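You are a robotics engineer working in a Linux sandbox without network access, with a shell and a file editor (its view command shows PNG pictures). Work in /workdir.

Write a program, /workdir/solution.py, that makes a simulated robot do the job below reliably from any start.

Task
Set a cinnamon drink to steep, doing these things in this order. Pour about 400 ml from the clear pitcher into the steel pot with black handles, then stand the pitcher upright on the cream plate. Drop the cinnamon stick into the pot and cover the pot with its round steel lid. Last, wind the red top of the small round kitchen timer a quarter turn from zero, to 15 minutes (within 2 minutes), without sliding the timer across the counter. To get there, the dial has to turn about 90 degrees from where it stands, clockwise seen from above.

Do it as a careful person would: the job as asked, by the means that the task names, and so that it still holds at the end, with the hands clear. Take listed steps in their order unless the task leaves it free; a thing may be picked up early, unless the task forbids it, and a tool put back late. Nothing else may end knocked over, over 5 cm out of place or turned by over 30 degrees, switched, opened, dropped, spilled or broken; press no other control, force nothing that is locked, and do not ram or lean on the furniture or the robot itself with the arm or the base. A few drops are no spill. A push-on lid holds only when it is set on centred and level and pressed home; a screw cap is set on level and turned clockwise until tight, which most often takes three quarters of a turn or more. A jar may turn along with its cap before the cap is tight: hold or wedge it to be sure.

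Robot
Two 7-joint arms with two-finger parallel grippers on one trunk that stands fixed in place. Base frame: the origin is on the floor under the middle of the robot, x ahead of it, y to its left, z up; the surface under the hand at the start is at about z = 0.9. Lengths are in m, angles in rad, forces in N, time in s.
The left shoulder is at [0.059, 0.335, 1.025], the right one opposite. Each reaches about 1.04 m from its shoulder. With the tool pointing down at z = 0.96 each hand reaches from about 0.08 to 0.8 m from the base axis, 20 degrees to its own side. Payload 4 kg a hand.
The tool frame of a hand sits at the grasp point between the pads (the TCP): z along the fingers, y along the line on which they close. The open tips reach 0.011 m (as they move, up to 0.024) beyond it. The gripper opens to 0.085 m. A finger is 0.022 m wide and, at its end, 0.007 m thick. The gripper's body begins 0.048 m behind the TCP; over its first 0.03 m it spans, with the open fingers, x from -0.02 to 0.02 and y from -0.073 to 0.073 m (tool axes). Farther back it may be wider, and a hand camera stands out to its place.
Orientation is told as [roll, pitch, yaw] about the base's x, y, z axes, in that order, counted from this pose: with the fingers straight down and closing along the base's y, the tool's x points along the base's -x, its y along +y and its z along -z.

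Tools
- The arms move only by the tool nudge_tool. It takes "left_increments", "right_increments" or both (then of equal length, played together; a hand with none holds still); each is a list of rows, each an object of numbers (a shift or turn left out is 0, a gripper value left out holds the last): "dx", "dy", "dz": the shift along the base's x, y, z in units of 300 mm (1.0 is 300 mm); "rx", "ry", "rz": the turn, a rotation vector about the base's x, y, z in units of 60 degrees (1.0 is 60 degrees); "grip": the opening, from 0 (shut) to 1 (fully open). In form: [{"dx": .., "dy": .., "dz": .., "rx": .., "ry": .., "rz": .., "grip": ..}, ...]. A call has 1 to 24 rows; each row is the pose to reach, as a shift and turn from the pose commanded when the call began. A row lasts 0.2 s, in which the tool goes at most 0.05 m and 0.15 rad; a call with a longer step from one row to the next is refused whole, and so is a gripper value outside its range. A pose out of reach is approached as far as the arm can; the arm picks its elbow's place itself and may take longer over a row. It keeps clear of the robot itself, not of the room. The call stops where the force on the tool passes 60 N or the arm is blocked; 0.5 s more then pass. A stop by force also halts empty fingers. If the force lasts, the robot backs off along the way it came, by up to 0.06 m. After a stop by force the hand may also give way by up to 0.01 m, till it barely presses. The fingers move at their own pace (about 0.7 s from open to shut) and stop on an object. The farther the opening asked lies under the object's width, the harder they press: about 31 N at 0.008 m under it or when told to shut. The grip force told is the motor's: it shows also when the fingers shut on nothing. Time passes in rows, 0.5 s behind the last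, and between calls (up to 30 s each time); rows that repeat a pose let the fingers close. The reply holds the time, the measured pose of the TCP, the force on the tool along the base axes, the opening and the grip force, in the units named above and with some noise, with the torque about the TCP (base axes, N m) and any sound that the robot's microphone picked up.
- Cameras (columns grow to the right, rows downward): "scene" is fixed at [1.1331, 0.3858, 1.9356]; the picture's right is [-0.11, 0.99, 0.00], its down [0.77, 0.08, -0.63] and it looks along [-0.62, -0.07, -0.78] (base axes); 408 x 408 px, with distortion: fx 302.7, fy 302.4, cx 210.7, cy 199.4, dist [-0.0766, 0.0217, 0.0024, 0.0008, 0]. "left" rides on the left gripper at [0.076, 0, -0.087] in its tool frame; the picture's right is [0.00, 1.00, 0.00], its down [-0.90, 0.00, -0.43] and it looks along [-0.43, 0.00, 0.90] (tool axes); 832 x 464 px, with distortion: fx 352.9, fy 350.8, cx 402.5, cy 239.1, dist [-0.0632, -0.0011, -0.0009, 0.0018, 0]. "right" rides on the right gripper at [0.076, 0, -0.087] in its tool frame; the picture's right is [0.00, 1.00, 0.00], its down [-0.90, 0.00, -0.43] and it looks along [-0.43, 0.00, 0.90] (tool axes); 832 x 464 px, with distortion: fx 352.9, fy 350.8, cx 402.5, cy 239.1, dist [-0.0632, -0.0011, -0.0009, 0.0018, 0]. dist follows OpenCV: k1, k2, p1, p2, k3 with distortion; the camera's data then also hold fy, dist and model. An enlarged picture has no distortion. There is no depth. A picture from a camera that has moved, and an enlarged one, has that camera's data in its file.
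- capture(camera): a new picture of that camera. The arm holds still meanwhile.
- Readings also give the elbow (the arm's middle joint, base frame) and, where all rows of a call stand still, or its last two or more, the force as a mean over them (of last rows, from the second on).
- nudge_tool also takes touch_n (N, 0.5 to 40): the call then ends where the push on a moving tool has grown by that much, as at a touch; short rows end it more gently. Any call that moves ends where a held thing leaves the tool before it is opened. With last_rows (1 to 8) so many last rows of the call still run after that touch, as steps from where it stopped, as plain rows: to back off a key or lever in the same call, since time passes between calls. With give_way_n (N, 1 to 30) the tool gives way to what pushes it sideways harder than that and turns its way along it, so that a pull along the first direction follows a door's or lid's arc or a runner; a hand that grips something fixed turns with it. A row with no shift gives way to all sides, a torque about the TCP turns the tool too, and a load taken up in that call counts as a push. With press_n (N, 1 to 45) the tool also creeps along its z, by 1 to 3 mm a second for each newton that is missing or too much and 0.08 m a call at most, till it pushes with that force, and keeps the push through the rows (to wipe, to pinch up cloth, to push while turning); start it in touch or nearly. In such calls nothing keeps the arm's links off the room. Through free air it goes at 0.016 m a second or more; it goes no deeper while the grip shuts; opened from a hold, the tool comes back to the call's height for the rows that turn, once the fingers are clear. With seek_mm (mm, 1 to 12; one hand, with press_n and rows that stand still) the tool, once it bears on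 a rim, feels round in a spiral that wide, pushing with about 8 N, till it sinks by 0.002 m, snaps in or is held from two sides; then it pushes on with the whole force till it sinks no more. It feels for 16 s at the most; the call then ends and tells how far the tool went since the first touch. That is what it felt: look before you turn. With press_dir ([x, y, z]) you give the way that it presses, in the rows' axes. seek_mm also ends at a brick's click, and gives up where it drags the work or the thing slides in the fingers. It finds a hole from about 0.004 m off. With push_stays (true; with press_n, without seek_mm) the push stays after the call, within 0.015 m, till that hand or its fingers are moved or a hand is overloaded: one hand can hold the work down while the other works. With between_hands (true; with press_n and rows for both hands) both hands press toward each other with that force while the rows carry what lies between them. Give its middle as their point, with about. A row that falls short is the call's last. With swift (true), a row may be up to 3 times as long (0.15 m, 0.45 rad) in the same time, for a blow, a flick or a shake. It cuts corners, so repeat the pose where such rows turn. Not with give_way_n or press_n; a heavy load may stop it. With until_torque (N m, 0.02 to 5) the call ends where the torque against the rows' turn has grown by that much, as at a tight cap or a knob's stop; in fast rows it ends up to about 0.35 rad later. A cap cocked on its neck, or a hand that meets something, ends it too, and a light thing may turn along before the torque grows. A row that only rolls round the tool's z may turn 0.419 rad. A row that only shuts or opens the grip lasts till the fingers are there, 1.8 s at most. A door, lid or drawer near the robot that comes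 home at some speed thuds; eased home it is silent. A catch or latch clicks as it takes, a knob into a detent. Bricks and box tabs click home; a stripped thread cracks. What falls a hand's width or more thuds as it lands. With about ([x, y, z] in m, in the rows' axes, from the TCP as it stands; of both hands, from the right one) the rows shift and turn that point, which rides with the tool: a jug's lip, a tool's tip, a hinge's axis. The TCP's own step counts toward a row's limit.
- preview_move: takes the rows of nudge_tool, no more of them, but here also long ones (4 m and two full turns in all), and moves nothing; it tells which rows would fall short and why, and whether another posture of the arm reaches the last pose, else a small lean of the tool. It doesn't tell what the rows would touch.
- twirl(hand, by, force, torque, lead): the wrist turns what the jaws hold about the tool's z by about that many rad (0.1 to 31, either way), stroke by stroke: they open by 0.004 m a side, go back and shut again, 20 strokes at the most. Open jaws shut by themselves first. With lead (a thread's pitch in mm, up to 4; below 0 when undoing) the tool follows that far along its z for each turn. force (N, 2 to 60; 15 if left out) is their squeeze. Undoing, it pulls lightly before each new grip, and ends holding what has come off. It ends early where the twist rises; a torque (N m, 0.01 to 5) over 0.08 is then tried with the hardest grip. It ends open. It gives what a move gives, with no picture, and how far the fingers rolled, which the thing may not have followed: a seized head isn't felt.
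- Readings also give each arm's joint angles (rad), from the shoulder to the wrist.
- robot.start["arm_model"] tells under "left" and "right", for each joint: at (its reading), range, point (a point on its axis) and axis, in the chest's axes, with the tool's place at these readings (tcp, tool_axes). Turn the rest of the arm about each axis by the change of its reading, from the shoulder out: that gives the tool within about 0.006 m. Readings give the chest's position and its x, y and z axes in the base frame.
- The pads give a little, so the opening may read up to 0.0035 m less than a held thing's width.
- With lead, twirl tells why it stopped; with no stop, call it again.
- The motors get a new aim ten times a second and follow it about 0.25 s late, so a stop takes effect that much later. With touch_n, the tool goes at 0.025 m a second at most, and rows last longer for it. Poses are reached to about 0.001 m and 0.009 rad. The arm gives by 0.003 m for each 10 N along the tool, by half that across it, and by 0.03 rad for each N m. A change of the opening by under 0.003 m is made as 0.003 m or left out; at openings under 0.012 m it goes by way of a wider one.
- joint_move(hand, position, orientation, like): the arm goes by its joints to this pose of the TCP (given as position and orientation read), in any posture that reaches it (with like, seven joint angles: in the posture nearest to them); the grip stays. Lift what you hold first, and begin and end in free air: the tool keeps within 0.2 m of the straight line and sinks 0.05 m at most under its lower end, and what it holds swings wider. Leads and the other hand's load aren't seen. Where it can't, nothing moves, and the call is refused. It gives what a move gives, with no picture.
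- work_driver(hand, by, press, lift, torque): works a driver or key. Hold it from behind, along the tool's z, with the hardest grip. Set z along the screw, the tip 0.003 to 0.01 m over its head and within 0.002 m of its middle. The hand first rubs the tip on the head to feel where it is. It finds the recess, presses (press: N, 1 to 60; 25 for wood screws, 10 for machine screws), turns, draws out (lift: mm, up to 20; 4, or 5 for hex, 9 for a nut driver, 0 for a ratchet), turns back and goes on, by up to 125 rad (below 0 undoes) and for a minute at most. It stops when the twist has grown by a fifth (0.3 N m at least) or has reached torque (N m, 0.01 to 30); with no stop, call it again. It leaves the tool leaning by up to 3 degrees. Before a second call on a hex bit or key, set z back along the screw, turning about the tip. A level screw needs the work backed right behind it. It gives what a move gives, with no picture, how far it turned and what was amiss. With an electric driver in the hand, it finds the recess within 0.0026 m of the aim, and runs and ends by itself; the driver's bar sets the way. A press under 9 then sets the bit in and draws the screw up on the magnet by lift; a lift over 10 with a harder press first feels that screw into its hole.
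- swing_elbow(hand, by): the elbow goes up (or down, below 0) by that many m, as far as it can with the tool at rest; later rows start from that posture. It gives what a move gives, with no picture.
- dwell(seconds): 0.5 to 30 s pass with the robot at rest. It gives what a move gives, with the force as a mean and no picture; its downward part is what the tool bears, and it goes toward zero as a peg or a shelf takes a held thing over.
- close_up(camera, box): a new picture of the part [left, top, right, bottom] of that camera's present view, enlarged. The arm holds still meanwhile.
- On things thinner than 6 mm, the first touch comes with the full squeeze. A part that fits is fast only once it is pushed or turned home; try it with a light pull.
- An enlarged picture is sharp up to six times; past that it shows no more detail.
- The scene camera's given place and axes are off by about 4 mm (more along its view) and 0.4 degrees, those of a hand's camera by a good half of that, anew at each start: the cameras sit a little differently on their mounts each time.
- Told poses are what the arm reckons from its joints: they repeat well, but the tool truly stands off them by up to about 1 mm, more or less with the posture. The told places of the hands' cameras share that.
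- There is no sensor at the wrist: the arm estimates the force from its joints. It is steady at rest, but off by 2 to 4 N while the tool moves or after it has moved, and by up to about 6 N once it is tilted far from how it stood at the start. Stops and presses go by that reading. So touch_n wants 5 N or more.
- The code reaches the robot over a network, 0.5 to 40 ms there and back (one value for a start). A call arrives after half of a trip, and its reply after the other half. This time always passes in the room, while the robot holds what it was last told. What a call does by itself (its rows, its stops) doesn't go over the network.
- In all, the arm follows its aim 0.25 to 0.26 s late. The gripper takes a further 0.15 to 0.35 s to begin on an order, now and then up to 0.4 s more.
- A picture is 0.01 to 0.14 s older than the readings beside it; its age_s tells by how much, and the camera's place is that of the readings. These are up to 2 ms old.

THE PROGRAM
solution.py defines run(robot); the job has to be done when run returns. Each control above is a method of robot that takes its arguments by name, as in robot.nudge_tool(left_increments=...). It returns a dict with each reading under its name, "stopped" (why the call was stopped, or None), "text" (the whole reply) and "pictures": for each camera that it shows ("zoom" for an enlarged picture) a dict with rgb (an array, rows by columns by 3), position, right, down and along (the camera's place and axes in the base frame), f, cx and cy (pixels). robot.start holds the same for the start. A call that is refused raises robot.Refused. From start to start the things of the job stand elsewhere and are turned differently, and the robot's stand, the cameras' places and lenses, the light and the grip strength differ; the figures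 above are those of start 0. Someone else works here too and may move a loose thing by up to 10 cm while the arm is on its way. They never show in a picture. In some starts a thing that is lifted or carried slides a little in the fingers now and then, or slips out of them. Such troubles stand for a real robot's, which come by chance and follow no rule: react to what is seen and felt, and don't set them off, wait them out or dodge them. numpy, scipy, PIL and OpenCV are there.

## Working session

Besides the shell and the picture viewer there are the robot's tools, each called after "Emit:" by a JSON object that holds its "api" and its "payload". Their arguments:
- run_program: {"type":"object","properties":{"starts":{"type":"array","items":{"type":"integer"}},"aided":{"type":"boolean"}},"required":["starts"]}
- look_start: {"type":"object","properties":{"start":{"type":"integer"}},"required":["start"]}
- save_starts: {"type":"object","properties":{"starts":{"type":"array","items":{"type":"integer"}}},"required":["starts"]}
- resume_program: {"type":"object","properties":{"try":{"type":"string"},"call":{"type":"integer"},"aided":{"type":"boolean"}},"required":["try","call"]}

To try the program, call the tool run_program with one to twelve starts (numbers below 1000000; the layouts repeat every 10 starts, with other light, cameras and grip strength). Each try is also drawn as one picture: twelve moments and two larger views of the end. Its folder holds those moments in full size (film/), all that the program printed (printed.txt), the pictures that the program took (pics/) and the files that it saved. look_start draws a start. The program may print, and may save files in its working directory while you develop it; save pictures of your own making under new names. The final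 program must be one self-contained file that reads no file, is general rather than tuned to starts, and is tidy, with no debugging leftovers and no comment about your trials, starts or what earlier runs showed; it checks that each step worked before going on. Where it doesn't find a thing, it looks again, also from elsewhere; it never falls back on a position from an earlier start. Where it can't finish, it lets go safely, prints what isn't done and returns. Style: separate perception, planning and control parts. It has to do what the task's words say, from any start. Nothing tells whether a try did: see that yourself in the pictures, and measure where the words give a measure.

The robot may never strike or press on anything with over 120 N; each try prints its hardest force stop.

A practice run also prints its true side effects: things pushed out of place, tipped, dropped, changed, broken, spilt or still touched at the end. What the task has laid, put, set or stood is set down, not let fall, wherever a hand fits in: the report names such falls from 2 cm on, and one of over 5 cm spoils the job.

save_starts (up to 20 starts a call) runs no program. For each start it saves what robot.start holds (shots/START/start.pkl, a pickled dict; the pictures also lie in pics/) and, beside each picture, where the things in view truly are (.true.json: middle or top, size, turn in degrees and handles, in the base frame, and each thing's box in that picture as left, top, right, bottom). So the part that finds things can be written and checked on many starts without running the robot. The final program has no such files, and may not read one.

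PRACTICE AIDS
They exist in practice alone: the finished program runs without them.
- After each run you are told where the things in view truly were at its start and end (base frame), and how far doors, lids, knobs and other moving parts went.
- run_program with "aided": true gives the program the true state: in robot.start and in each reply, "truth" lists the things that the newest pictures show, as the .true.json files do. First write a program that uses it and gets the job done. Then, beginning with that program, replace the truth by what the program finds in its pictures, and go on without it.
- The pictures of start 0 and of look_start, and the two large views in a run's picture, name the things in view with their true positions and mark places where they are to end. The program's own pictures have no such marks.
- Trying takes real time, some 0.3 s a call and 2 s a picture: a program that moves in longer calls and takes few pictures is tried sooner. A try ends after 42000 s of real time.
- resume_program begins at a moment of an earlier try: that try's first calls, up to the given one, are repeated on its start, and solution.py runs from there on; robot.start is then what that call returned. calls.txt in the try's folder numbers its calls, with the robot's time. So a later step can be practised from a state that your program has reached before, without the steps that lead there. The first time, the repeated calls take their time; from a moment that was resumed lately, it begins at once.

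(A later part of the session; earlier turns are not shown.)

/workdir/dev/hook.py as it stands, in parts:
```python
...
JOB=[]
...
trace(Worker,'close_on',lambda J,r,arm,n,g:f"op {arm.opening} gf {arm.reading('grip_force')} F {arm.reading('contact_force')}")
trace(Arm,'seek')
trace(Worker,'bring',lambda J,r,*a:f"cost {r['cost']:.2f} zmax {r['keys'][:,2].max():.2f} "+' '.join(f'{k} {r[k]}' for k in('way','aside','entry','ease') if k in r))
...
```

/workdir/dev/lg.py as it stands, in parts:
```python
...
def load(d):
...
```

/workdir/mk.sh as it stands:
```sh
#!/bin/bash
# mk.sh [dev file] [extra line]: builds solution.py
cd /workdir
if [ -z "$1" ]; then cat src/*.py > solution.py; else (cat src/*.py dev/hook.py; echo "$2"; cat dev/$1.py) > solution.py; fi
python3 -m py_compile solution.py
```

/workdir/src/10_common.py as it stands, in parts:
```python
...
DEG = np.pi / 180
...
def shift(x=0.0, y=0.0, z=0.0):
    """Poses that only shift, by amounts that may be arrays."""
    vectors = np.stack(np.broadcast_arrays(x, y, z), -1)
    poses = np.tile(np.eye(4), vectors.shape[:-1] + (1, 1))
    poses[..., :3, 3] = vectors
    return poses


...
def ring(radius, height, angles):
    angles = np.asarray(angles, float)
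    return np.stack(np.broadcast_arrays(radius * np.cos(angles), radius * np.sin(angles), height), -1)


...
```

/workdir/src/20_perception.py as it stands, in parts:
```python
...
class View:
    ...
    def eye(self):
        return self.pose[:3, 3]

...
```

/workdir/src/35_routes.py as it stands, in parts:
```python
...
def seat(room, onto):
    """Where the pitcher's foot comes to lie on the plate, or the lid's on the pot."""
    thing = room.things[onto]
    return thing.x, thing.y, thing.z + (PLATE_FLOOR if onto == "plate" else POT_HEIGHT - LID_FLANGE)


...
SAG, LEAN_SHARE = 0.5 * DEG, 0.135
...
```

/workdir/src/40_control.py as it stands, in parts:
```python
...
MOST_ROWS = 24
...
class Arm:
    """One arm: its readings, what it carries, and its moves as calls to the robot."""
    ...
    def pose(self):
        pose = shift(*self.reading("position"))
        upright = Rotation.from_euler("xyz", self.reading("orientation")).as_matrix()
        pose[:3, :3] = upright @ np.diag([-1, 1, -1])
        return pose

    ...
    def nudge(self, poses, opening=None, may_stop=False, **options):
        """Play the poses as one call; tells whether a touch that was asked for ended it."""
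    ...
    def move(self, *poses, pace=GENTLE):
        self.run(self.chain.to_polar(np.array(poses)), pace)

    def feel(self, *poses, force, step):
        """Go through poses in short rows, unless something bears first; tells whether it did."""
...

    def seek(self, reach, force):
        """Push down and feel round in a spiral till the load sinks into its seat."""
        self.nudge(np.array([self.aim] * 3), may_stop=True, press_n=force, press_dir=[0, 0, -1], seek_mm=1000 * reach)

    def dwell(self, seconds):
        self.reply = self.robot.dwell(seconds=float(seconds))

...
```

View /tmp/o.png

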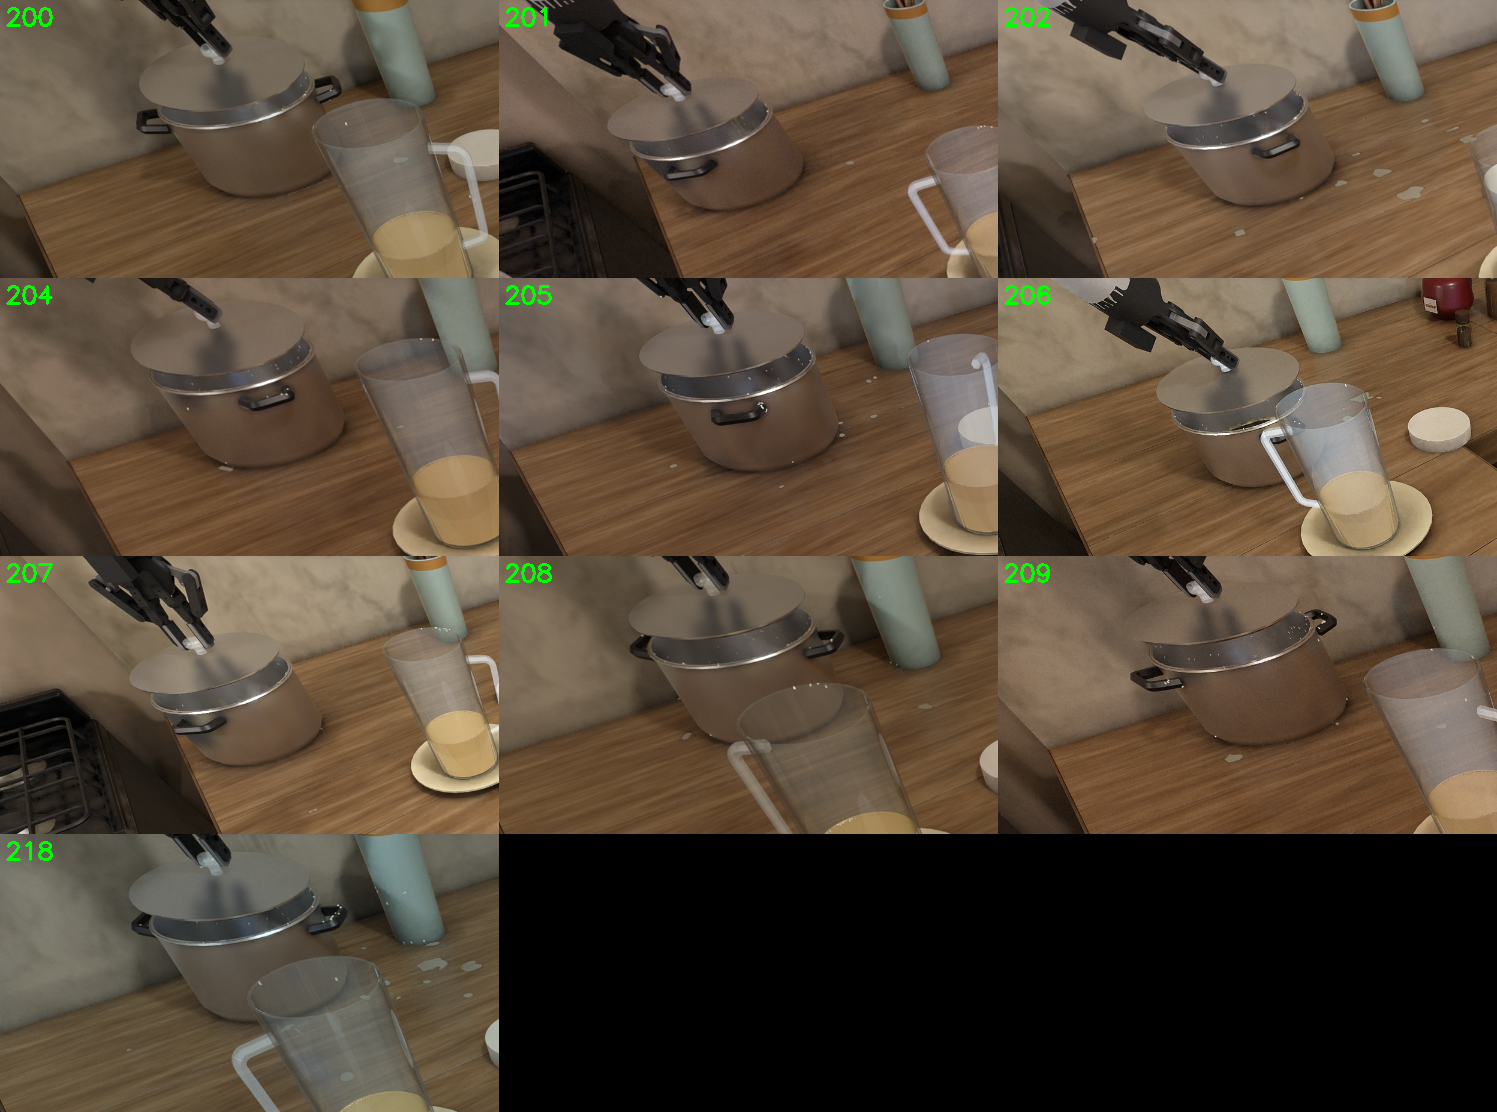

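```bash
cd /workdir; cat > /tmp/d.py <<'EOF'
import cv2,glob,json,numpy as np,sys
POT={0:(.565,.729),1:(.34,.665),2:(.469,.651),4:(.546,.831),5:(.606,.673),6:(.547,.451),7:(.371,.681),8:(.601,.777),9:(.525,.843)}
ims=[]
for d in sorted(glob.glob('/workdir/runs/032*')+glob.glob('/workdir/runs/016*')+glob.glob('/workdir/runs/008*')+glob.glob('/workdir/runs/034_start218')+glob.glob('/workdir/runs/034_start202')+glob.glob('/workdir/runs/034_start208')):
    s=int(d.split('start')[1]); px,py=POT[s%10]
    fs=sorted(glob.glob(d+'/pics/*_scene.json'))
    f=fs[-1]; j=json.load(open(f)); m=cv2.imread(f.replace('.json','.png'))
    X,Y=np.meshgrid(np.linspace(px-.3,px+.4,280),np.linspace(py+.25,py-.35,240)); P=np.stack([X,Y,X*0+.9],-1)-j['position']
    x,y=P@j['right']/(P@j['along']),P@j['down']/(P@j['along']); r2=x*x+y*y; k=j.get('dist',[0,0]); g=1+k[0]*r2+k[1]*r2*r2
    o=cv2.remap(m,(x*g*j['f']+j['cx']).astype(np.float32),(y*g*j['f']+j['cy']).astype(np.float32),cv2.INTER_CUBIC)
    o=np.clip(o*1.3,0,255).astype(np.uint8); cv2.putText(o,d.split('/')[-1],(5,15),0,.5,(0,255,0),1); ims.append(o)
while len(ims)%5: ims.append(ims[0]*0)
cv2.imwrite('/tmp/o.png',np.vstack([np.hstack(ims[i:i+5]) for i in range(0,len(ims),5)]))
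EOF
python3 /tmp/d.py
```

```text
(no output)
```

View /tmp/o.png

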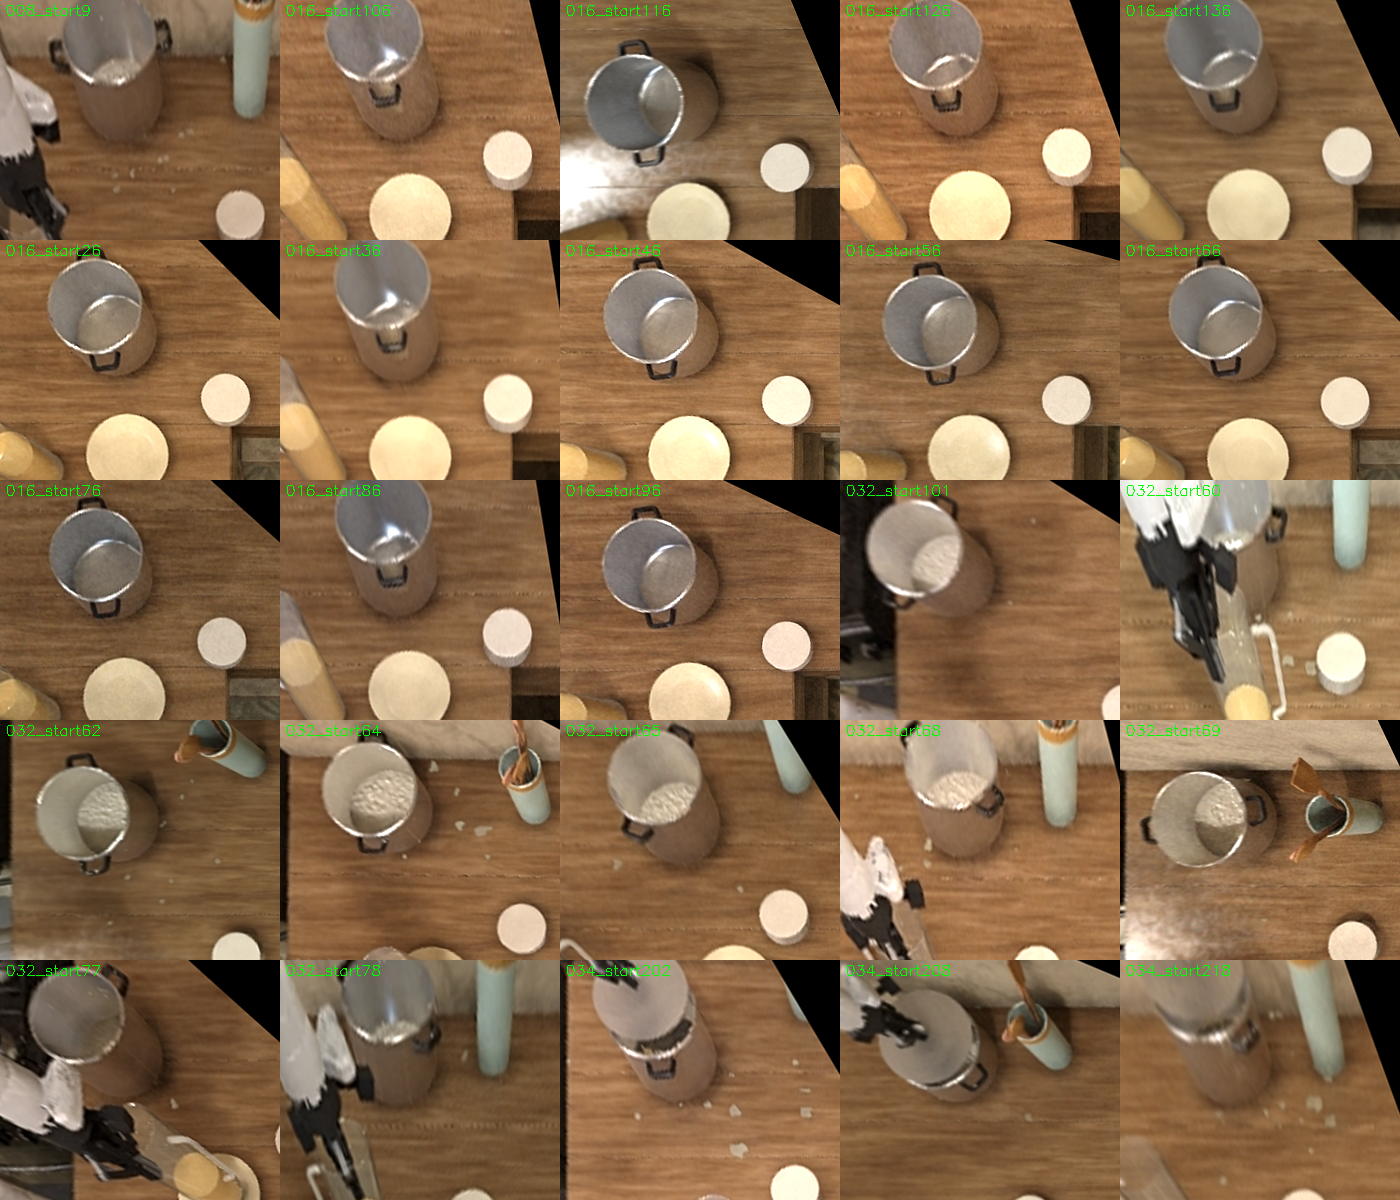

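```bash
cd /workdir
for s in 70 72 79; do grep -E "bring lid|close_on left lid|come_to left lid" runs/033_start$s/log.txt | cut -c1-120; done; awk '$2>163 && $2<177' runs/033_start70/calls.txt | tr '\n' ';'; echo; awk '$2>184 && $2<195' runs/033_start72/calls.txt | tr '\n' ';';  echo; awk '$2>172 && $2<182' runs/033_start79/calls.txt | tr '\n' ';'; cat dev/x_lid.py | head -40
```

```text
 142.3- 152.0 come_to left lid True lean 20 ar 320 side None cost 1.45
 152.0- 156.3 close_on left lid op 0.0276 gf 32.9 F [-0.4  0.2  1. ]
 142.3- 169.6 bring lid pot cost 0.73 zmax 1.10 ease 0
 144.9- 155.1 come_to left lid True lean -35 ar 160 side None cost 2.54
 155.1- 159.9 close_on left lid op 0.0275 gf 37.2 F [-2.2  2.   1.8]
 167.0- 169.8 come_to left lid True lean -35 ar 160 side None cost 1.96
 169.8- 174.1 close_on left lid op 0.0275 gf 38.1 F [-2.3  1.7  0.2]
 167.0- 186.9 bring lid pot cost 1.03 zmax 1.09 ease 0
 146.6- 156.4 come_to left lid True lean 20 ar 320 side None cost 1.92
 156.4- 161.9 close_on left lid op 0.0277 gf 40.6 F [-0.7  1.2  1.3]
 146.6- 175.0 bring lid pot cost 1.18 zmax 1.19 ease 0
99 166.1 s nudge_tool;100 169.6 s nudge_tool;101 169.6 s capture;102 169.6 s capture;103 169.7 s close_up;104 169.7 s capture;105 169.7 s close_up;106 174.5 s nudge_tool;107 175.6 s nudge_tool;108 176.7 s nudge_tool;109 176.7 s capture;
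105 185.0 s nudge_tool;106 186.9 s nudge_tool;107 186.9 s capture;108 187.0 s capture;109 187.0 s close_up;110 187.1 s capture;111 187.1 s close_up;112 191.3 s nudge_tool;
97 175.0 s nudge_tool;98 175.0 s capture;99 175.0 s capture;100 175.0 s close_up;101 175.1 s capture;102 175.1 s close_up;103 179.4 s nudge_tool;def body(robot):
    J=Job(robot); J.survey(); L=J.left; rng=np.random.default_rng(variant('lid1'))
    J.room.wall_y = max(J.room.wall_y, J.room.things["pot"].y + LID_RADIUS + 0.015)
    for off,rub in ((0.005,False),(0.005,True),(0.007,True),(0.010,True),(0.003,False),(0.0,False)):
        for _ in range(3):
            try:
                r=J.bring('lid',partial(add_put,onto='pot'),'pot'); tp=tr('pot')[0]; pot=J.room.things['pot']; a=rng.uniform(0,6.3)
                d=np.array(tp[:2])-pot.xy; pot.x,pot.y=tp[:2]; r['put']=shift(d[0]+off*np.cos(a),d[1]+off*np.sin(a))@r['put']; r['spot'][:2]=tp[:2]
                J.set_down(L,r,rub); J.confirm(L,'lid'); break
            except Trouble as e: print(e); J.recover()
        tag('lidcheck'); lid=Thing(*seat(J.room,'pot')); V=[J.eyes.take('left')]+J.side_views(L,lid.pose[:3,3],0.14)
        print('RES',off,rub,'hand',np.round(np.array(lid_misfit(V[:1],lid))*(1e3,1e3,57),1),'off',np.round(1e3*np.hypot(*(np.array(tr('lid')[0])-tr('pot')[0])[:2]),1),tr('lid')[2:],'potmoved',np.round(1e3*np.hypot(*(np.array(tr('pot')[0])-tp)[:2]),1))
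def run(robot): devrun(robot,body)
```

```bash
cd /workdir; python3 - <<'EOF'
p='src/40_control.py'; s=open(p).read()
old=s[s.index('    def seek(self'):s.index('    def dwell(self')]
new='''    def rub(self, reach, force):
        """Push down and go round in a small circle, so that the load drops into its seat."""
        rows = np.arange(MOST_ROWS)
        circle = ring(np.interp(rows, [2, 6, 20, 23], [0, reach, reach, 0]), 0, rows * 33 * DEG)
        self.nudge(shift(*circle.T) @ self.aim, press_n=force, press_dir=[0, 0, -1])

'''
s=s.replace(old,new); open(p,'w').write(s)
EOF
sed -i "s/trace(Arm,'seek')/trace(Arm,'rub')/" dev/hook.py
cat > dev/x_rub.py <<'EOF'
def run(robot):
    np.set_printoptions(precision=4,suppress=True,legacy='1.25')
    class R:
        def __getattr__(s,k): return getattr(robot,k)
    r=R(); r.start={**pickle.load(open(f'/workdir/runs/{SRC}/log.pkl','rb'))['start'],**robot.start}
    L=Arm(r,'left'); L.load='lid'; L.grip=np.eye(4); JOB.append(type('J',(),dict(arms={'left':L}))())
    def see():
        T={t['name']:t for t in robot.capture(camera='scene')['truth']}; return T['steel pot lid'],T['steel pot']
    out=[]; top=L.aim.copy()
    for off,ang,reach in TESTS:
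        lid,pot=see(); d=np.array(pot['centre'][:2])-lid['centre'][:2]+off*np.array([np.cos(ang*DEG),np.sin(ang*DEG)])
        put=shift(*d,1.023-lid['centre'][2])@L.aim
        L.move(shift(z=0.012)@put)
        L.feel(shift(z=-0.014)@put,force=7,step=0.002); z0=L.pose[2,3]-put[2,3]; l0,_=see()
        L.rub(reach,9); l1,p1=see()
        out.append(f"off {off*1e3:.0f} ang {ang} reach {reach*1e3:.0f}: bears {z0*1e3:.1f} lid z {l0['centre'][2]} tilt {l0['tilt']} -> z {l1['centre'][2]} tilt {l1['tilt']} {l1['foot_top_z']} hand {(L.pose[2,3]-put[2,3])*1e3:.1f} off {1e3*np.hypot(*(np.array(l1['centre'])-p1['centre'])[:2]):.1f} pot moved {1e3*np.hypot(*(np.array(pot['centre'])-p1['centre'])[:2]):.1f} turned {p1['yaw']-pot['yaw']}")
        L.move(shift(z=0.025)@L.aim)
    print('\n'.join(out))
EOF
sed -i "s/^def run(robot):\$/Arm.feel=Arm.feel.__closure__[0].cell_contents if callable(Arm.feel.__closure__[0].cell_contents) else Arm.feel\nArm.rub=Arm.rub.__closure__[0].cell_contents if callable(Arm.rub.__closure__[0].cell_contents) else Arm.rub\ndef run(robot):/" dev/x_rub.py
./mk.sh x_rub "SRC='033_start70'; TESTS=[(.004,0,.006),(.004,90,.006),(.004,180,.006),(.004,270,.006),(.006,45,.006),(.006,135,.006),(.006,225,.006),(.006,315,.006),(.009,20,.006),(.009,200,.006),(.009,110,.01),(.009,290,.01),(.012,160,.012),(.012,340,.012)]"
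```

```text
(no output)
```

Emit:
{"api": "resume_program", "payload": {"try": "033_start70", "call": 100, "aided": true}}

```text
start 70: the program ran to its end; ended at 307 s after 98 calls; force stops 0; side effects: steel pot lid is still touched; picture: runs/035_start70/film.png
truly, at the start (base frame, m): plastic pitcher middle [0.318, 0.234, 1.0], turned 180.0 degrees; steel pot middle [0.565, 0.729, 0.954], turned 164.0 degrees; plastic plate middle [0.603, 0.283, 0.909], turned -4.0 degrees; cinnamon stick middle [0.541, 0.087, 0.905], turned -7.0 degrees; steel pot lid middle [0.551, -0.123, 0.919], turned -175.0 degrees; dial middle [0.28, -0.058, 0.948], turned to 0.0 degrees (shut 0.0, open 355.0); kitchen timer middle [0.28, -0.058, 0.917], turned 164.0 degrees
truly, at the end (base frame, m): plastic pitcher middle [0.614, 0.27, 1.005], turned 148.0 degrees; steel pot middle [0.588, 0.716, 0.954], turned -168.0 degrees; plastic plate middle [0.603, 0.283, 0.909], turned -4.0 degrees; cinnamon stick middle [0.588, 0.718, 0.909], turned 88.0 degrees; steel pot lid middle [0.586, 0.717, 1.04], turned -96.0 degrees; dial middle [0.28, -0.058, 0.948], turned to 0.0 degrees (shut 0.0, open 355.0); kitchen timer middle [0.28, -0.058, 0.917], turned 164.0 degrees; plastic spoon middle [0.838, 0.775, 1.038], turned -77.0 degrees; wooden spoon middle [0.851, 0.77, 1.051], turned -60.0 degrees; utensil crock middle [0.843, 0.8, 0.983], turned -90.0 degrees; plastic spoon middle [0.847, 0.825, 1.037], turned 89.0 degrees; wooden spatula middle [0.858, 0.823, 1.044], turned 89.0 degrees; pitcher lid middle [0.82, 0.503, 0.912], turned -90.0 degrees
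truly, parts that move: dial turns from 0 (shut) to 355 (open) degrees: 0 at the start, 0 to 0 on the way, 0 at the end
off 4 ang 0 reach 6: bears 3.1 lid z 1.026 tilt 2 -> z 1.023 tilt 0 [1.003, 1.042] hand -1.9 off 2.0 pot moved 3.2 turned 2.0
off 4 ang 90 reach 6: bears -4.7 lid z 1.026 tilt 2 -> z 1.023 tilt 0 [1.003, 1.042] hand -10.1 off 1.0 pot moved 2.2 turned 1.0
off 4 ang 180 reach 6: bears -2.8 lid z 1.026 tilt 2 -> z 1.022 tilt 0 [1.003, 1.042] hand -5.9 off 2.0 pot moved 4.1 turned 2.0
off 4 ang 270 reach 6: bears -2.6 lid z 1.027 tilt 1 -> z 1.022 tilt 0 [1.003, 1.042] hand -7.0 off 1.4 pot moved 5.1 turned 1.0
off 6 ang 45 reach 6: bears -3.4 lid z 1.026 tilt 2 -> z 1.022 tilt 0 [1.003, 1.042] hand -7.1 off 1.4 pot moved 6.7 turned 3.0
off 6 ang 135 reach 6: bears -2.0 lid z 1.028 tilt 0 -> z 1.022 tilt 0 [1.003, 1.042] hand -7.1 off 1.0 pot moved 4.5 turned 1.0
off 6 ang 225 reach 6: bears -1.6 lid z 1.027 tilt 1 -> z 1.026 tilt 3 [0.999, 1.054] hand -1.9 off 12.8 pot moved 7.2 turned 1.0
off 6 ang 315 reach 6: bears -4.3 lid z 1.027 tilt 1 -> z 1.022 tilt 0 [1.003, 1.042] hand -9.2 off 2.2 pot moved 7.1 turned 1.0
off 9 ang 20 reach 6: bears -2.9 lid z 1.027 tilt 0 -> z 1.026 tilt 3 [0.999, 1.054] hand -3.8 off 15.3 pot moved 3.2 turned 3.0
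off 9 ang 200 reach 6: bears -3.8 lid z 1.027 tilt 1 -> z 1.027 tilt 2 [1.002, 1.051] hand -3.6 off 14.6 pot moved 6.1 turned -357.0
off 9 ang 110 reach 10: bears -3.5 lid z 1.027 tilt 1 -> z 1.022 tilt 0 [1.003, 1.042] hand -8.5 off 2.0 pot moved 5.0 turned 0.0
off 9 ang 290 reach 10: bears -2.9 lid z 1.027 tilt 0 -> z 1.022 tilt 0 [1.003, 1.042] hand -8.1 off 2.2 pot moved 14.8 turned 3.0
off 12 ang 160 reach 12: bears -3.0 lid z 1.027 tilt 0 -> z 1.022 tilt 0 [1.003, 1.042] hand -7.7 off 2.2 pot moved 6.3 turned 3.0
off 12 ang 340 reach 12: bears -5.0 lid z 1.028 tilt 0 -> z 1.022 tilt 0 [1.003, 1.042] hand -10.2 off 2.2 pot moved 18.4 turned 3.0
```

```bash
cd /workdir; sed -i 's/L.rub(reach,9)/L.rub(reach,8)/' dev/x_rub.py; ./mk.sh x_rub "SRC='033_start72'; TESTS=[(o,a,.01) for o,a in [(.003,10),(.003,190),(.003,100),(.003,280),(.005,55),(.005,235),(.005,145),(.005,325),(.007,0),(.007,180),(.007,270),(.007,90),(.007,225),(.007,45),(.009,300),(.009,120)]]"
```

```text
(no output)
```

Emit:
{"api": "resume_program", "payload": {"try": "033_start72", "call": 106, "aided": true}}

```text
start 72: the program ran to its end; ended at 345 s after 112 calls; force stops 0; side effects: steel pot was pushed out of place; steel pot lid is still touched; picture: runs/036_start72/film.png
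truly, at the start (base frame, m): plastic pitcher middle [0.403, 0.119, 1.0], turned -119.0 degrees; steel pot middle [0.469, 0.651, 0.954], turned -82.0 degrees; plastic plate middle [0.67, 0.09, 0.909], turned 88.0 degrees; cinnamon stick middle [0.221, 0.221, 0.905], turned 23.0 degrees; steel pot lid middle [0.635, -0.263, 0.919], turned 118.0 degrees; dial middle [0.302, -0.327, 0.948], turned to 0.0 degrees (shut 0.0, open 355.0); kitchen timer middle [0.302, -0.327, 0.917], turned 85.0 degrees
truly, at the end (base frame, m): plastic pitcher middle [0.67, 0.074, 1.005], turned 110.0 degrees; steel pot middle [0.485, 0.608, 0.954], turned -11.0 degrees; plastic plate middle [0.67, 0.09, 0.909], turned 88.0 degrees; cinnamon stick middle [0.483, 0.604, 0.909], turned 161.0 degrees; steel pot lid middle [0.483, 0.609, 1.045], turned -144.0 degrees; dial middle [0.302, -0.327, 0.948], turned to 0.0 degrees (shut 0.0, open 355.0); kitchen timer middle [0.302, -0.327, 0.917], turned 85.0 degrees; plastic spoon middle [0.788, 0.775, 1.038], turned -77.0 degrees; wooden spoon middle [0.801, 0.77, 1.051], turned -60.0 degrees; utensil crock middle [0.793, 0.8, 0.983], turned -90.0 degrees; plastic spoon middle [0.797, 0.825, 1.037], turned 89.0 degrees; wooden spatula middle [0.808, 0.823, 1.044], turned 89.0 degrees; pitcher lid middle [0.77, 0.314, 0.912], turned -90.0 degrees
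truly, parts that move: dial turns from 0 (shut) to 355 (open) degrees: 0 at the start, 0 to 0 on the way, 0 at the end; front right burner knob turns from 0 (shut) to 160 (open) degrees: -0 at the start, -0 to -0 on the way, -0 at the end
off 3 ang 10 reach 10: bears 2.5 lid z 1.026 tilt 2 -> z 1.022 tilt 0 [1.003, 1.042] hand -2.8 off 2.2 pot moved 7.8 turned 5.0
off 3 ang 190 reach 10: bears 0.8 lid z 1.027 tilt 1 -> z 1.022 tilt 0 [1.003, 1.042] hand -3.2 off 1.4 pot moved 3.0 turned 6.0
off 3 ang 100 reach 10: bears -0.9 lid z 1.025 tilt 2 -> z 1.022 tilt 0 [1.003, 1.042] hand -3.7 off 2.2 pot moved 3.2 turned 5.0
off 3 ang 280 reach 10: bears -0.3 lid z 1.025 tilt 2 -> z 1.022 tilt 0 [1.003, 1.042] hand -3.3 off 2.2 pot moved 7.2 turned 3.0
off 5 ang 55 reach 10: bears 0.7 lid z 1.026 tilt 2 -> z 1.022 tilt 0 [1.003, 1.042] hand -2.9 off 1.4 pot moved 6.1 turned 7.0
off 5 ang 235 reach 10: bears 0.2 lid z 1.026 tilt 2 -> z 1.026 tilt 2 [1.002, 1.05] hand 0.7 off 8.1 pot moved 3.2 turned 1.0
off 5 ang 145 reach 10: bears 0.0 lid z 1.026 tilt 2 -> z 1.023 tilt 0 [1.003, 1.042] hand -3.5 off 1.4 pot moved 1.0 turned 5.0
off 5 ang 325 reach 10: bears 1.3 lid z 1.027 tilt 0 -> z 1.022 tilt 0 [1.003, 1.042] hand -3.1 off 2.2 pot moved 10.6 turned 5.0
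off 7 ang 0 reach 10: bears 1.8 lid z 1.027 tilt 0 -> z 1.023 tilt 0 [1.003, 1.042] hand -3.0 off 2.2 pot moved 10.8 turned 4.0
off 7 ang 180 reach 10: bears 2.0 lid z 1.027 tilt 0 -> z 1.022 tilt 0 [1.003, 1.042] hand -3.1 off 2.2 pot moved 4.5 turned 5.0
off 7 ang 270 reach 10: bears 0.6 lid z 1.026 tilt 2 -> z 1.023 tilt 0 [1.003, 1.042] hand -2.9 off 2.2 pot moved 10.2 turned 3.0
off 7 ang 90 reach 10: bears 0.8 lid z 1.027 tilt 2 -> z 1.027 tilt 6 [0.993, 1.061] hand 0.9 off 23.2 pot moved 16.0 turned 4.0
off 7 ang 225 reach 10: bears 1.6 lid z 1.027 tilt 0 -> z 1.023 tilt 0 [1.003, 1.042] hand -2.7 off 1.4 pot moved 8.1 turned 5.0
off 7 ang 45 reach 10: bears 0.7 lid z 1.026 tilt 2 -> z 1.022 tilt 0 [1.003, 1.042] hand -3.3 off 2.2 pot moved 8.1 turned 6.0
off 9 ang 300 reach 10: bears 1.7 lid z 1.027 tilt 2 -> z 1.023 tilt 0 [1.003, 1.042] hand -2.9 off 2.8 pot moved 13.9 turned 3.0
off 9 ang 120 reach 10: bears 1.7 lid z 1.027 tilt 1 -> z 1.022 tilt 0 [1.003, 1.042] hand -3.1 off 1.0 pot moved 4.1 turned 3.0
```

```bash
cd /workdir && ls && ls src dev && wc -l src/*.py && cat mk.sh
```

```text
__pycache__
dev
mk.sh
pics
runs
shots
solution.py
src
start0
dev:
base.py
drops.py
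e1.py
final_v1.py
hook.py
kin.py
lg.py
lidfit.py
list.py
m_left_a.png
m_left_b.png
m_right_a.png
m_right_b.png
m_scene_a.png
m_scene_b.png
mont.py
o.png
o2.png
pit.py
plantest.py
potfit.py
ptest.py
reg.py
rooms.pkl
rooms.py
seq.py
sticks.py
t.py
tile.py
trk.py
vis.py
x_dry.py
x_dry2.py
x_full.py
x_hold.py
x_lid.py
x_pour.py
x_pour2.py
x_rub.py
x_slip.py
x_stick.py
x_survey.py
x_t.py

src:
10_common.py
20_perception.py
30_planning.py
35_routes.py
40_control.py
50_job.py
  161 src/10_common.py
  565 src/20_perception.py
  304 src/30_planning.py
  287 src/35_routes.py
  199 src/40_control.py
  443 src/50_job.py
 1959 total
#!/bin/bash
# mk.sh [dev file] [extra line]: builds solution.py
cd /workdir
if [ -z "$1" ]; then cat src/*.py > solution.py; else (cat src/*.py dev/hook.py; echo "$2"; cat dev/$1.py) > solution.py; fi
python3 -m py_compile solution.py
```

```bash
cd /workdir && cat src/40_control.py
```

```text
# ======================================================================================
# Control
# ======================================================================================

MOST_ROWS = 24
ROW_SHIFT_UNIT, ROW_TURN_UNIT = 0.3, 60 * DEG

# The most that the tool shifts and turns in one row.
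BRISK, STEADY, GENTLE = (0.045, 0.13), (0.028, 0.09), (0.012, 0.05)
PACES = {None: BRISK, "stick": BRISK, "lid": (0.036, 0.11), "pitcher": STEADY}

# How far the tool gives away from the shoulder for each unit that it gives upward.
OUTWARD_GIVE = 0.35

# For each thing: the opening with which the hand comes to it, those to which it closes till it
# holds (the stick is brittle and takes only a light squeeze), and the range that tells of a hold.
WIDE = {"pitcher": 0.03, "stick": 0.04, "lid": 0.05, "timer": 0.034}
SHUT = {"pitcher": (0,), "stick": (STICK_WIDTH - 0.003, STICK_HEIGHT - 0.003), "lid": (0,)}
HELD = {"pitcher": (0.001, 0.013), "stick": (0.006, 0.021), "lid": (0.02, 0.034)}


class Arm:
    """One arm: its readings, what it carries, and its moves as calls to the robot."""

    def __init__(self, robot, side):
        self.robot, self.side = robot, side
        self.chain = Chain(robot.start, side)
        self.reply = robot.start
        self.aim = self.pose
        self.load, self.grip = None, None

    def reading(self, name):
        return np.array(self.reply[f"{self.side}_{name}"])

    @property
    def pose(self):
        pose = shift(*self.reading("position"))
        upright = Rotation.from_euler("xyz", self.reading("orientation")).as_matrix()
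        pose[:3, :3] = upright @ np.diag([-1, 1, -1])
        return pose

    @property
    def q(self):
        return self.reading("joint angles")

    @property
    def opening(self):
        return float(self.reading("opening"))

    @property
    def squeeze(self):
        return float(self.reading("grip_force"))

    @property
    def load_pose(self):
        return self.pose @ inverse(self.grip)

    def holds(self, name):
        """Whether the fingers squeeze such a thing. A grip may slacken for a moment, so a doubt is
        settled by later readings."""
        def firm():
            return HELD[name][0] < self.opening < HELD[name][1] and self.squeeze > 1.5

        for _ in range(2):
            if not firm():
                self.dwell(0.5)
        return firm()

    def balls(self):
        return self.chain.cover(self.q)

    def nudge(self, poses, opening=None, may_stop=False, **options):
        """Play the poses as one call; tells whether a touch that was asked for ended it."""
        more = {} if opening is None else {"grip": float(np.clip(opening / FULL_OPENING, 0, 1))}
        shifts = (poses[:, :3, 3] - self.aim[:3, 3]) / ROW_SHIFT_UNIT
        turns = turn_between(self.aim, poses) / ROW_TURN_UNIT
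        rows = [dict(zip(("dx", "dy", "dz", "rx", "ry", "rz"), map(float, row)), **more)
                for row in np.hstack([shifts, turns])]
        self.reply = self.robot.nudge_tool(**{f"{self.side}_increments": rows}, **options)
        stopped, short = self.reply["stopped"], "out of reach" in self.reply["text"]
        astray = self.squeeze < 1.5 and np.linalg.norm(self.pose[:3, 3] - poses[-1, :3, 3]) > 0.0015
        self.aim = self.pose if stopped or short or astray or "press_n" in options else poses[-1]
        touched = bool(stopped) and "as much as was asked" in stopped
        if stopped and not touched and not may_stop:
            raise Trouble(f"the {self.side} arm stopped: {stopped}")
        if short and np.linalg.norm(self.pose[:3, 3] - poses[-1, :3, 3]) > 0.004:
            raise Trouble(f"the {self.side} arm fell short of its pose")
        if self.load and not self.holds(self.load):
            raise Trouble(f"the {self.load} is no longer in the hand")
        return touched

    def run(self, keys, pace=None, opening=None):
        """Go through polar key poses, easing in and out of each."""
        pace = pace or PACES[self.load]
        pieces, here = [], self.chain.to_polar(self.aim)
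        for key in keys:
            way, angle = self.chain.extent(here, key)
            count = 1.5 * max(way / pace[0], angle / pace[1])
            if way > 2e-4 or angle > 2e-3:
                cuts = int(count / MOST_ROWS) + 1
                time = np.linspace(0, 1, int(count / cuts) + 2)[1:]
                for cut in range(cuts):
                    parts = (cut + time ** 2 * (3 - 2 * time)) / cuts
                    pieces.append(self.chain.from_polar(here + parts[:, None] * (key - here)))
            here = key
        while pieces:
            poses = pieces.pop(0)
            while pieces and len(poses) + len(pieces[0]) <= MOST_ROWS:
                poses = np.concatenate([poses, pieces.pop(0)])
            self.nudge(poses, opening)

    def move(self, *poses, pace=GENTLE):
        self.run(self.chain.to_polar(np.array(poses)), pace)

    def feel(self, *poses, force, step):
        """Go through poses in short rows, unless something bears first; tells whether it did."""
        keys = self.chain.to_polar(np.array([self.aim, *poses]))
        way, angle = self.chain.extent(keys[:-1], keys[1:])
        marks = np.r_[0, np.cumsum(np.maximum(way, 0.1 * angle) + 1e-6)]
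        rows = np.linspace(0, marks[-1], min(MOST_ROWS, int(marks[-1] / step) + 1) + 1)[1:]
        polar = np.transpose([np.interp(rows, marks, values) for values in keys.T])
        return self.nudge(self.chain.from_polar(polar), touch_n=force)

    def set_opening(self, opening):
        self.nudge(self.aim[None], opening)

    def close(self, name):
        for opening in SHUT[name]:
            self.set_opening(opening)
            if self.holds(name):
                return
        raise Trouble(f"the hand did not get hold of the {name}")

    def let_go(self):
        name, self.load = self.load, None
        self.set_opening(WIDE[name])

    def press_and_turn(self, angle, force):
        """Build up a push straight down and keep it while the hand turns clockwise; then let up.
        The arm gives outward under the push, so it is driven somewhat inward."""
        way = ring(-OUTWARD_GIVE, -1, heading(self.aim[:2, 3] - self.chain.shoulder[:2]))
        angles = np.r_[np.zeros(7), np.linspace(0, angle, min(int(abs(angle) / 0.11), 14) + 2)[1:], angle]
        self.nudge(self.aim @ turn(z=angles), press_n=force, press_dir=way.tolist())
        rising = shift(*np.outer(-way, [0.005, 0.012, 0.02, 0.03, 0.04])) @ self.aim
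        self.nudge(rising, self.opening + 0.006, may_stop=True)

    def rub(self, reach, force):
        """Push down and go round in a small circle, so that the load drops into its seat."""
        rows = np.arange(MOST_ROWS)
        circle = ring(np.interp(rows, [2, 6, 20, 23], [0, reach, reach, 0]), 0, rows * 33 * DEG)
        self.nudge(shift(*circle.T) @ self.aim, press_n=force, press_dir=[0, 0, -1])

    def dwell(self, seconds):
        self.reply = self.robot.dwell(seconds=float(seconds))

    def take_posture(self, pose):
        """Go by the joints to a pose in free air, into an easy posture."""
        angles = Rotation.from_matrix(pose[:3, :3] @ np.diag([-1, 1, -1])).as_euler("xyz")
        self.reply = self.robot.joint_move(
            hand=self.side, position=pose[:3, 3].tolist(), orientation=angles.tolist(),
            like=self.chain.easy_posture(pose).tolist())
        self.aim = self.pose if self.reply["stopped"] else pose


class Eyes:
    """Takes pictures and makes views of them."""

    def __init__(self, robot, arms):
        self.robot, self.arms = robot, arms
        self.cameras = {"left": Camera((0.002, 0.005)), "right": Camera((0.002, 0.005)),
                        "scene": Camera((0.004, 0.007))}
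        self.first = [self._view(name, robot.start["pictures"][name]) for name in arms]

    def take(self, name, hide_load=True):
        return self._view(name, self.robot.capture(camera=name)["pictures"][name], hide_load)

    def enlarge(self, name, centre, radius, hide_load=True):
        """A view of a ball, enlarged if the camera has it in sight."""
        whole = self.take(name, hide_load)
        pixels, depths = whole.project(centre + ring(radius, 0, all_round(12)) @ whole.told[:3, :3].T)
        low, high = pixels.min(0).clip(0), np.minimum(pixels.max(0), whole.size - 1)
        if depths.max() < 0 or (high - low).min() < 12:
            return whole
        reply = self.robot.close_up(camera=name, box=[int(edge) for edge in (*low, *high)])
        return self._view(name, reply["pictures"]["zoom"], hide_load)

    def _view(self, name, picture, hide_load=True):
        view = View(picture, self.cameras[name])
        for side, arm in self.arms.items():
            if side == name:
                view.block_balls(arm.balls()[:-len(HAND_BALLS)])
                view.block_fingers(arm.pose, arm.opening)
            else:
                view.block_balls(arm.balls())
            if arm.load and hide_load:
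                view.block(carry(arm.load_pose, HULLS[arm.load]))
        return view
```

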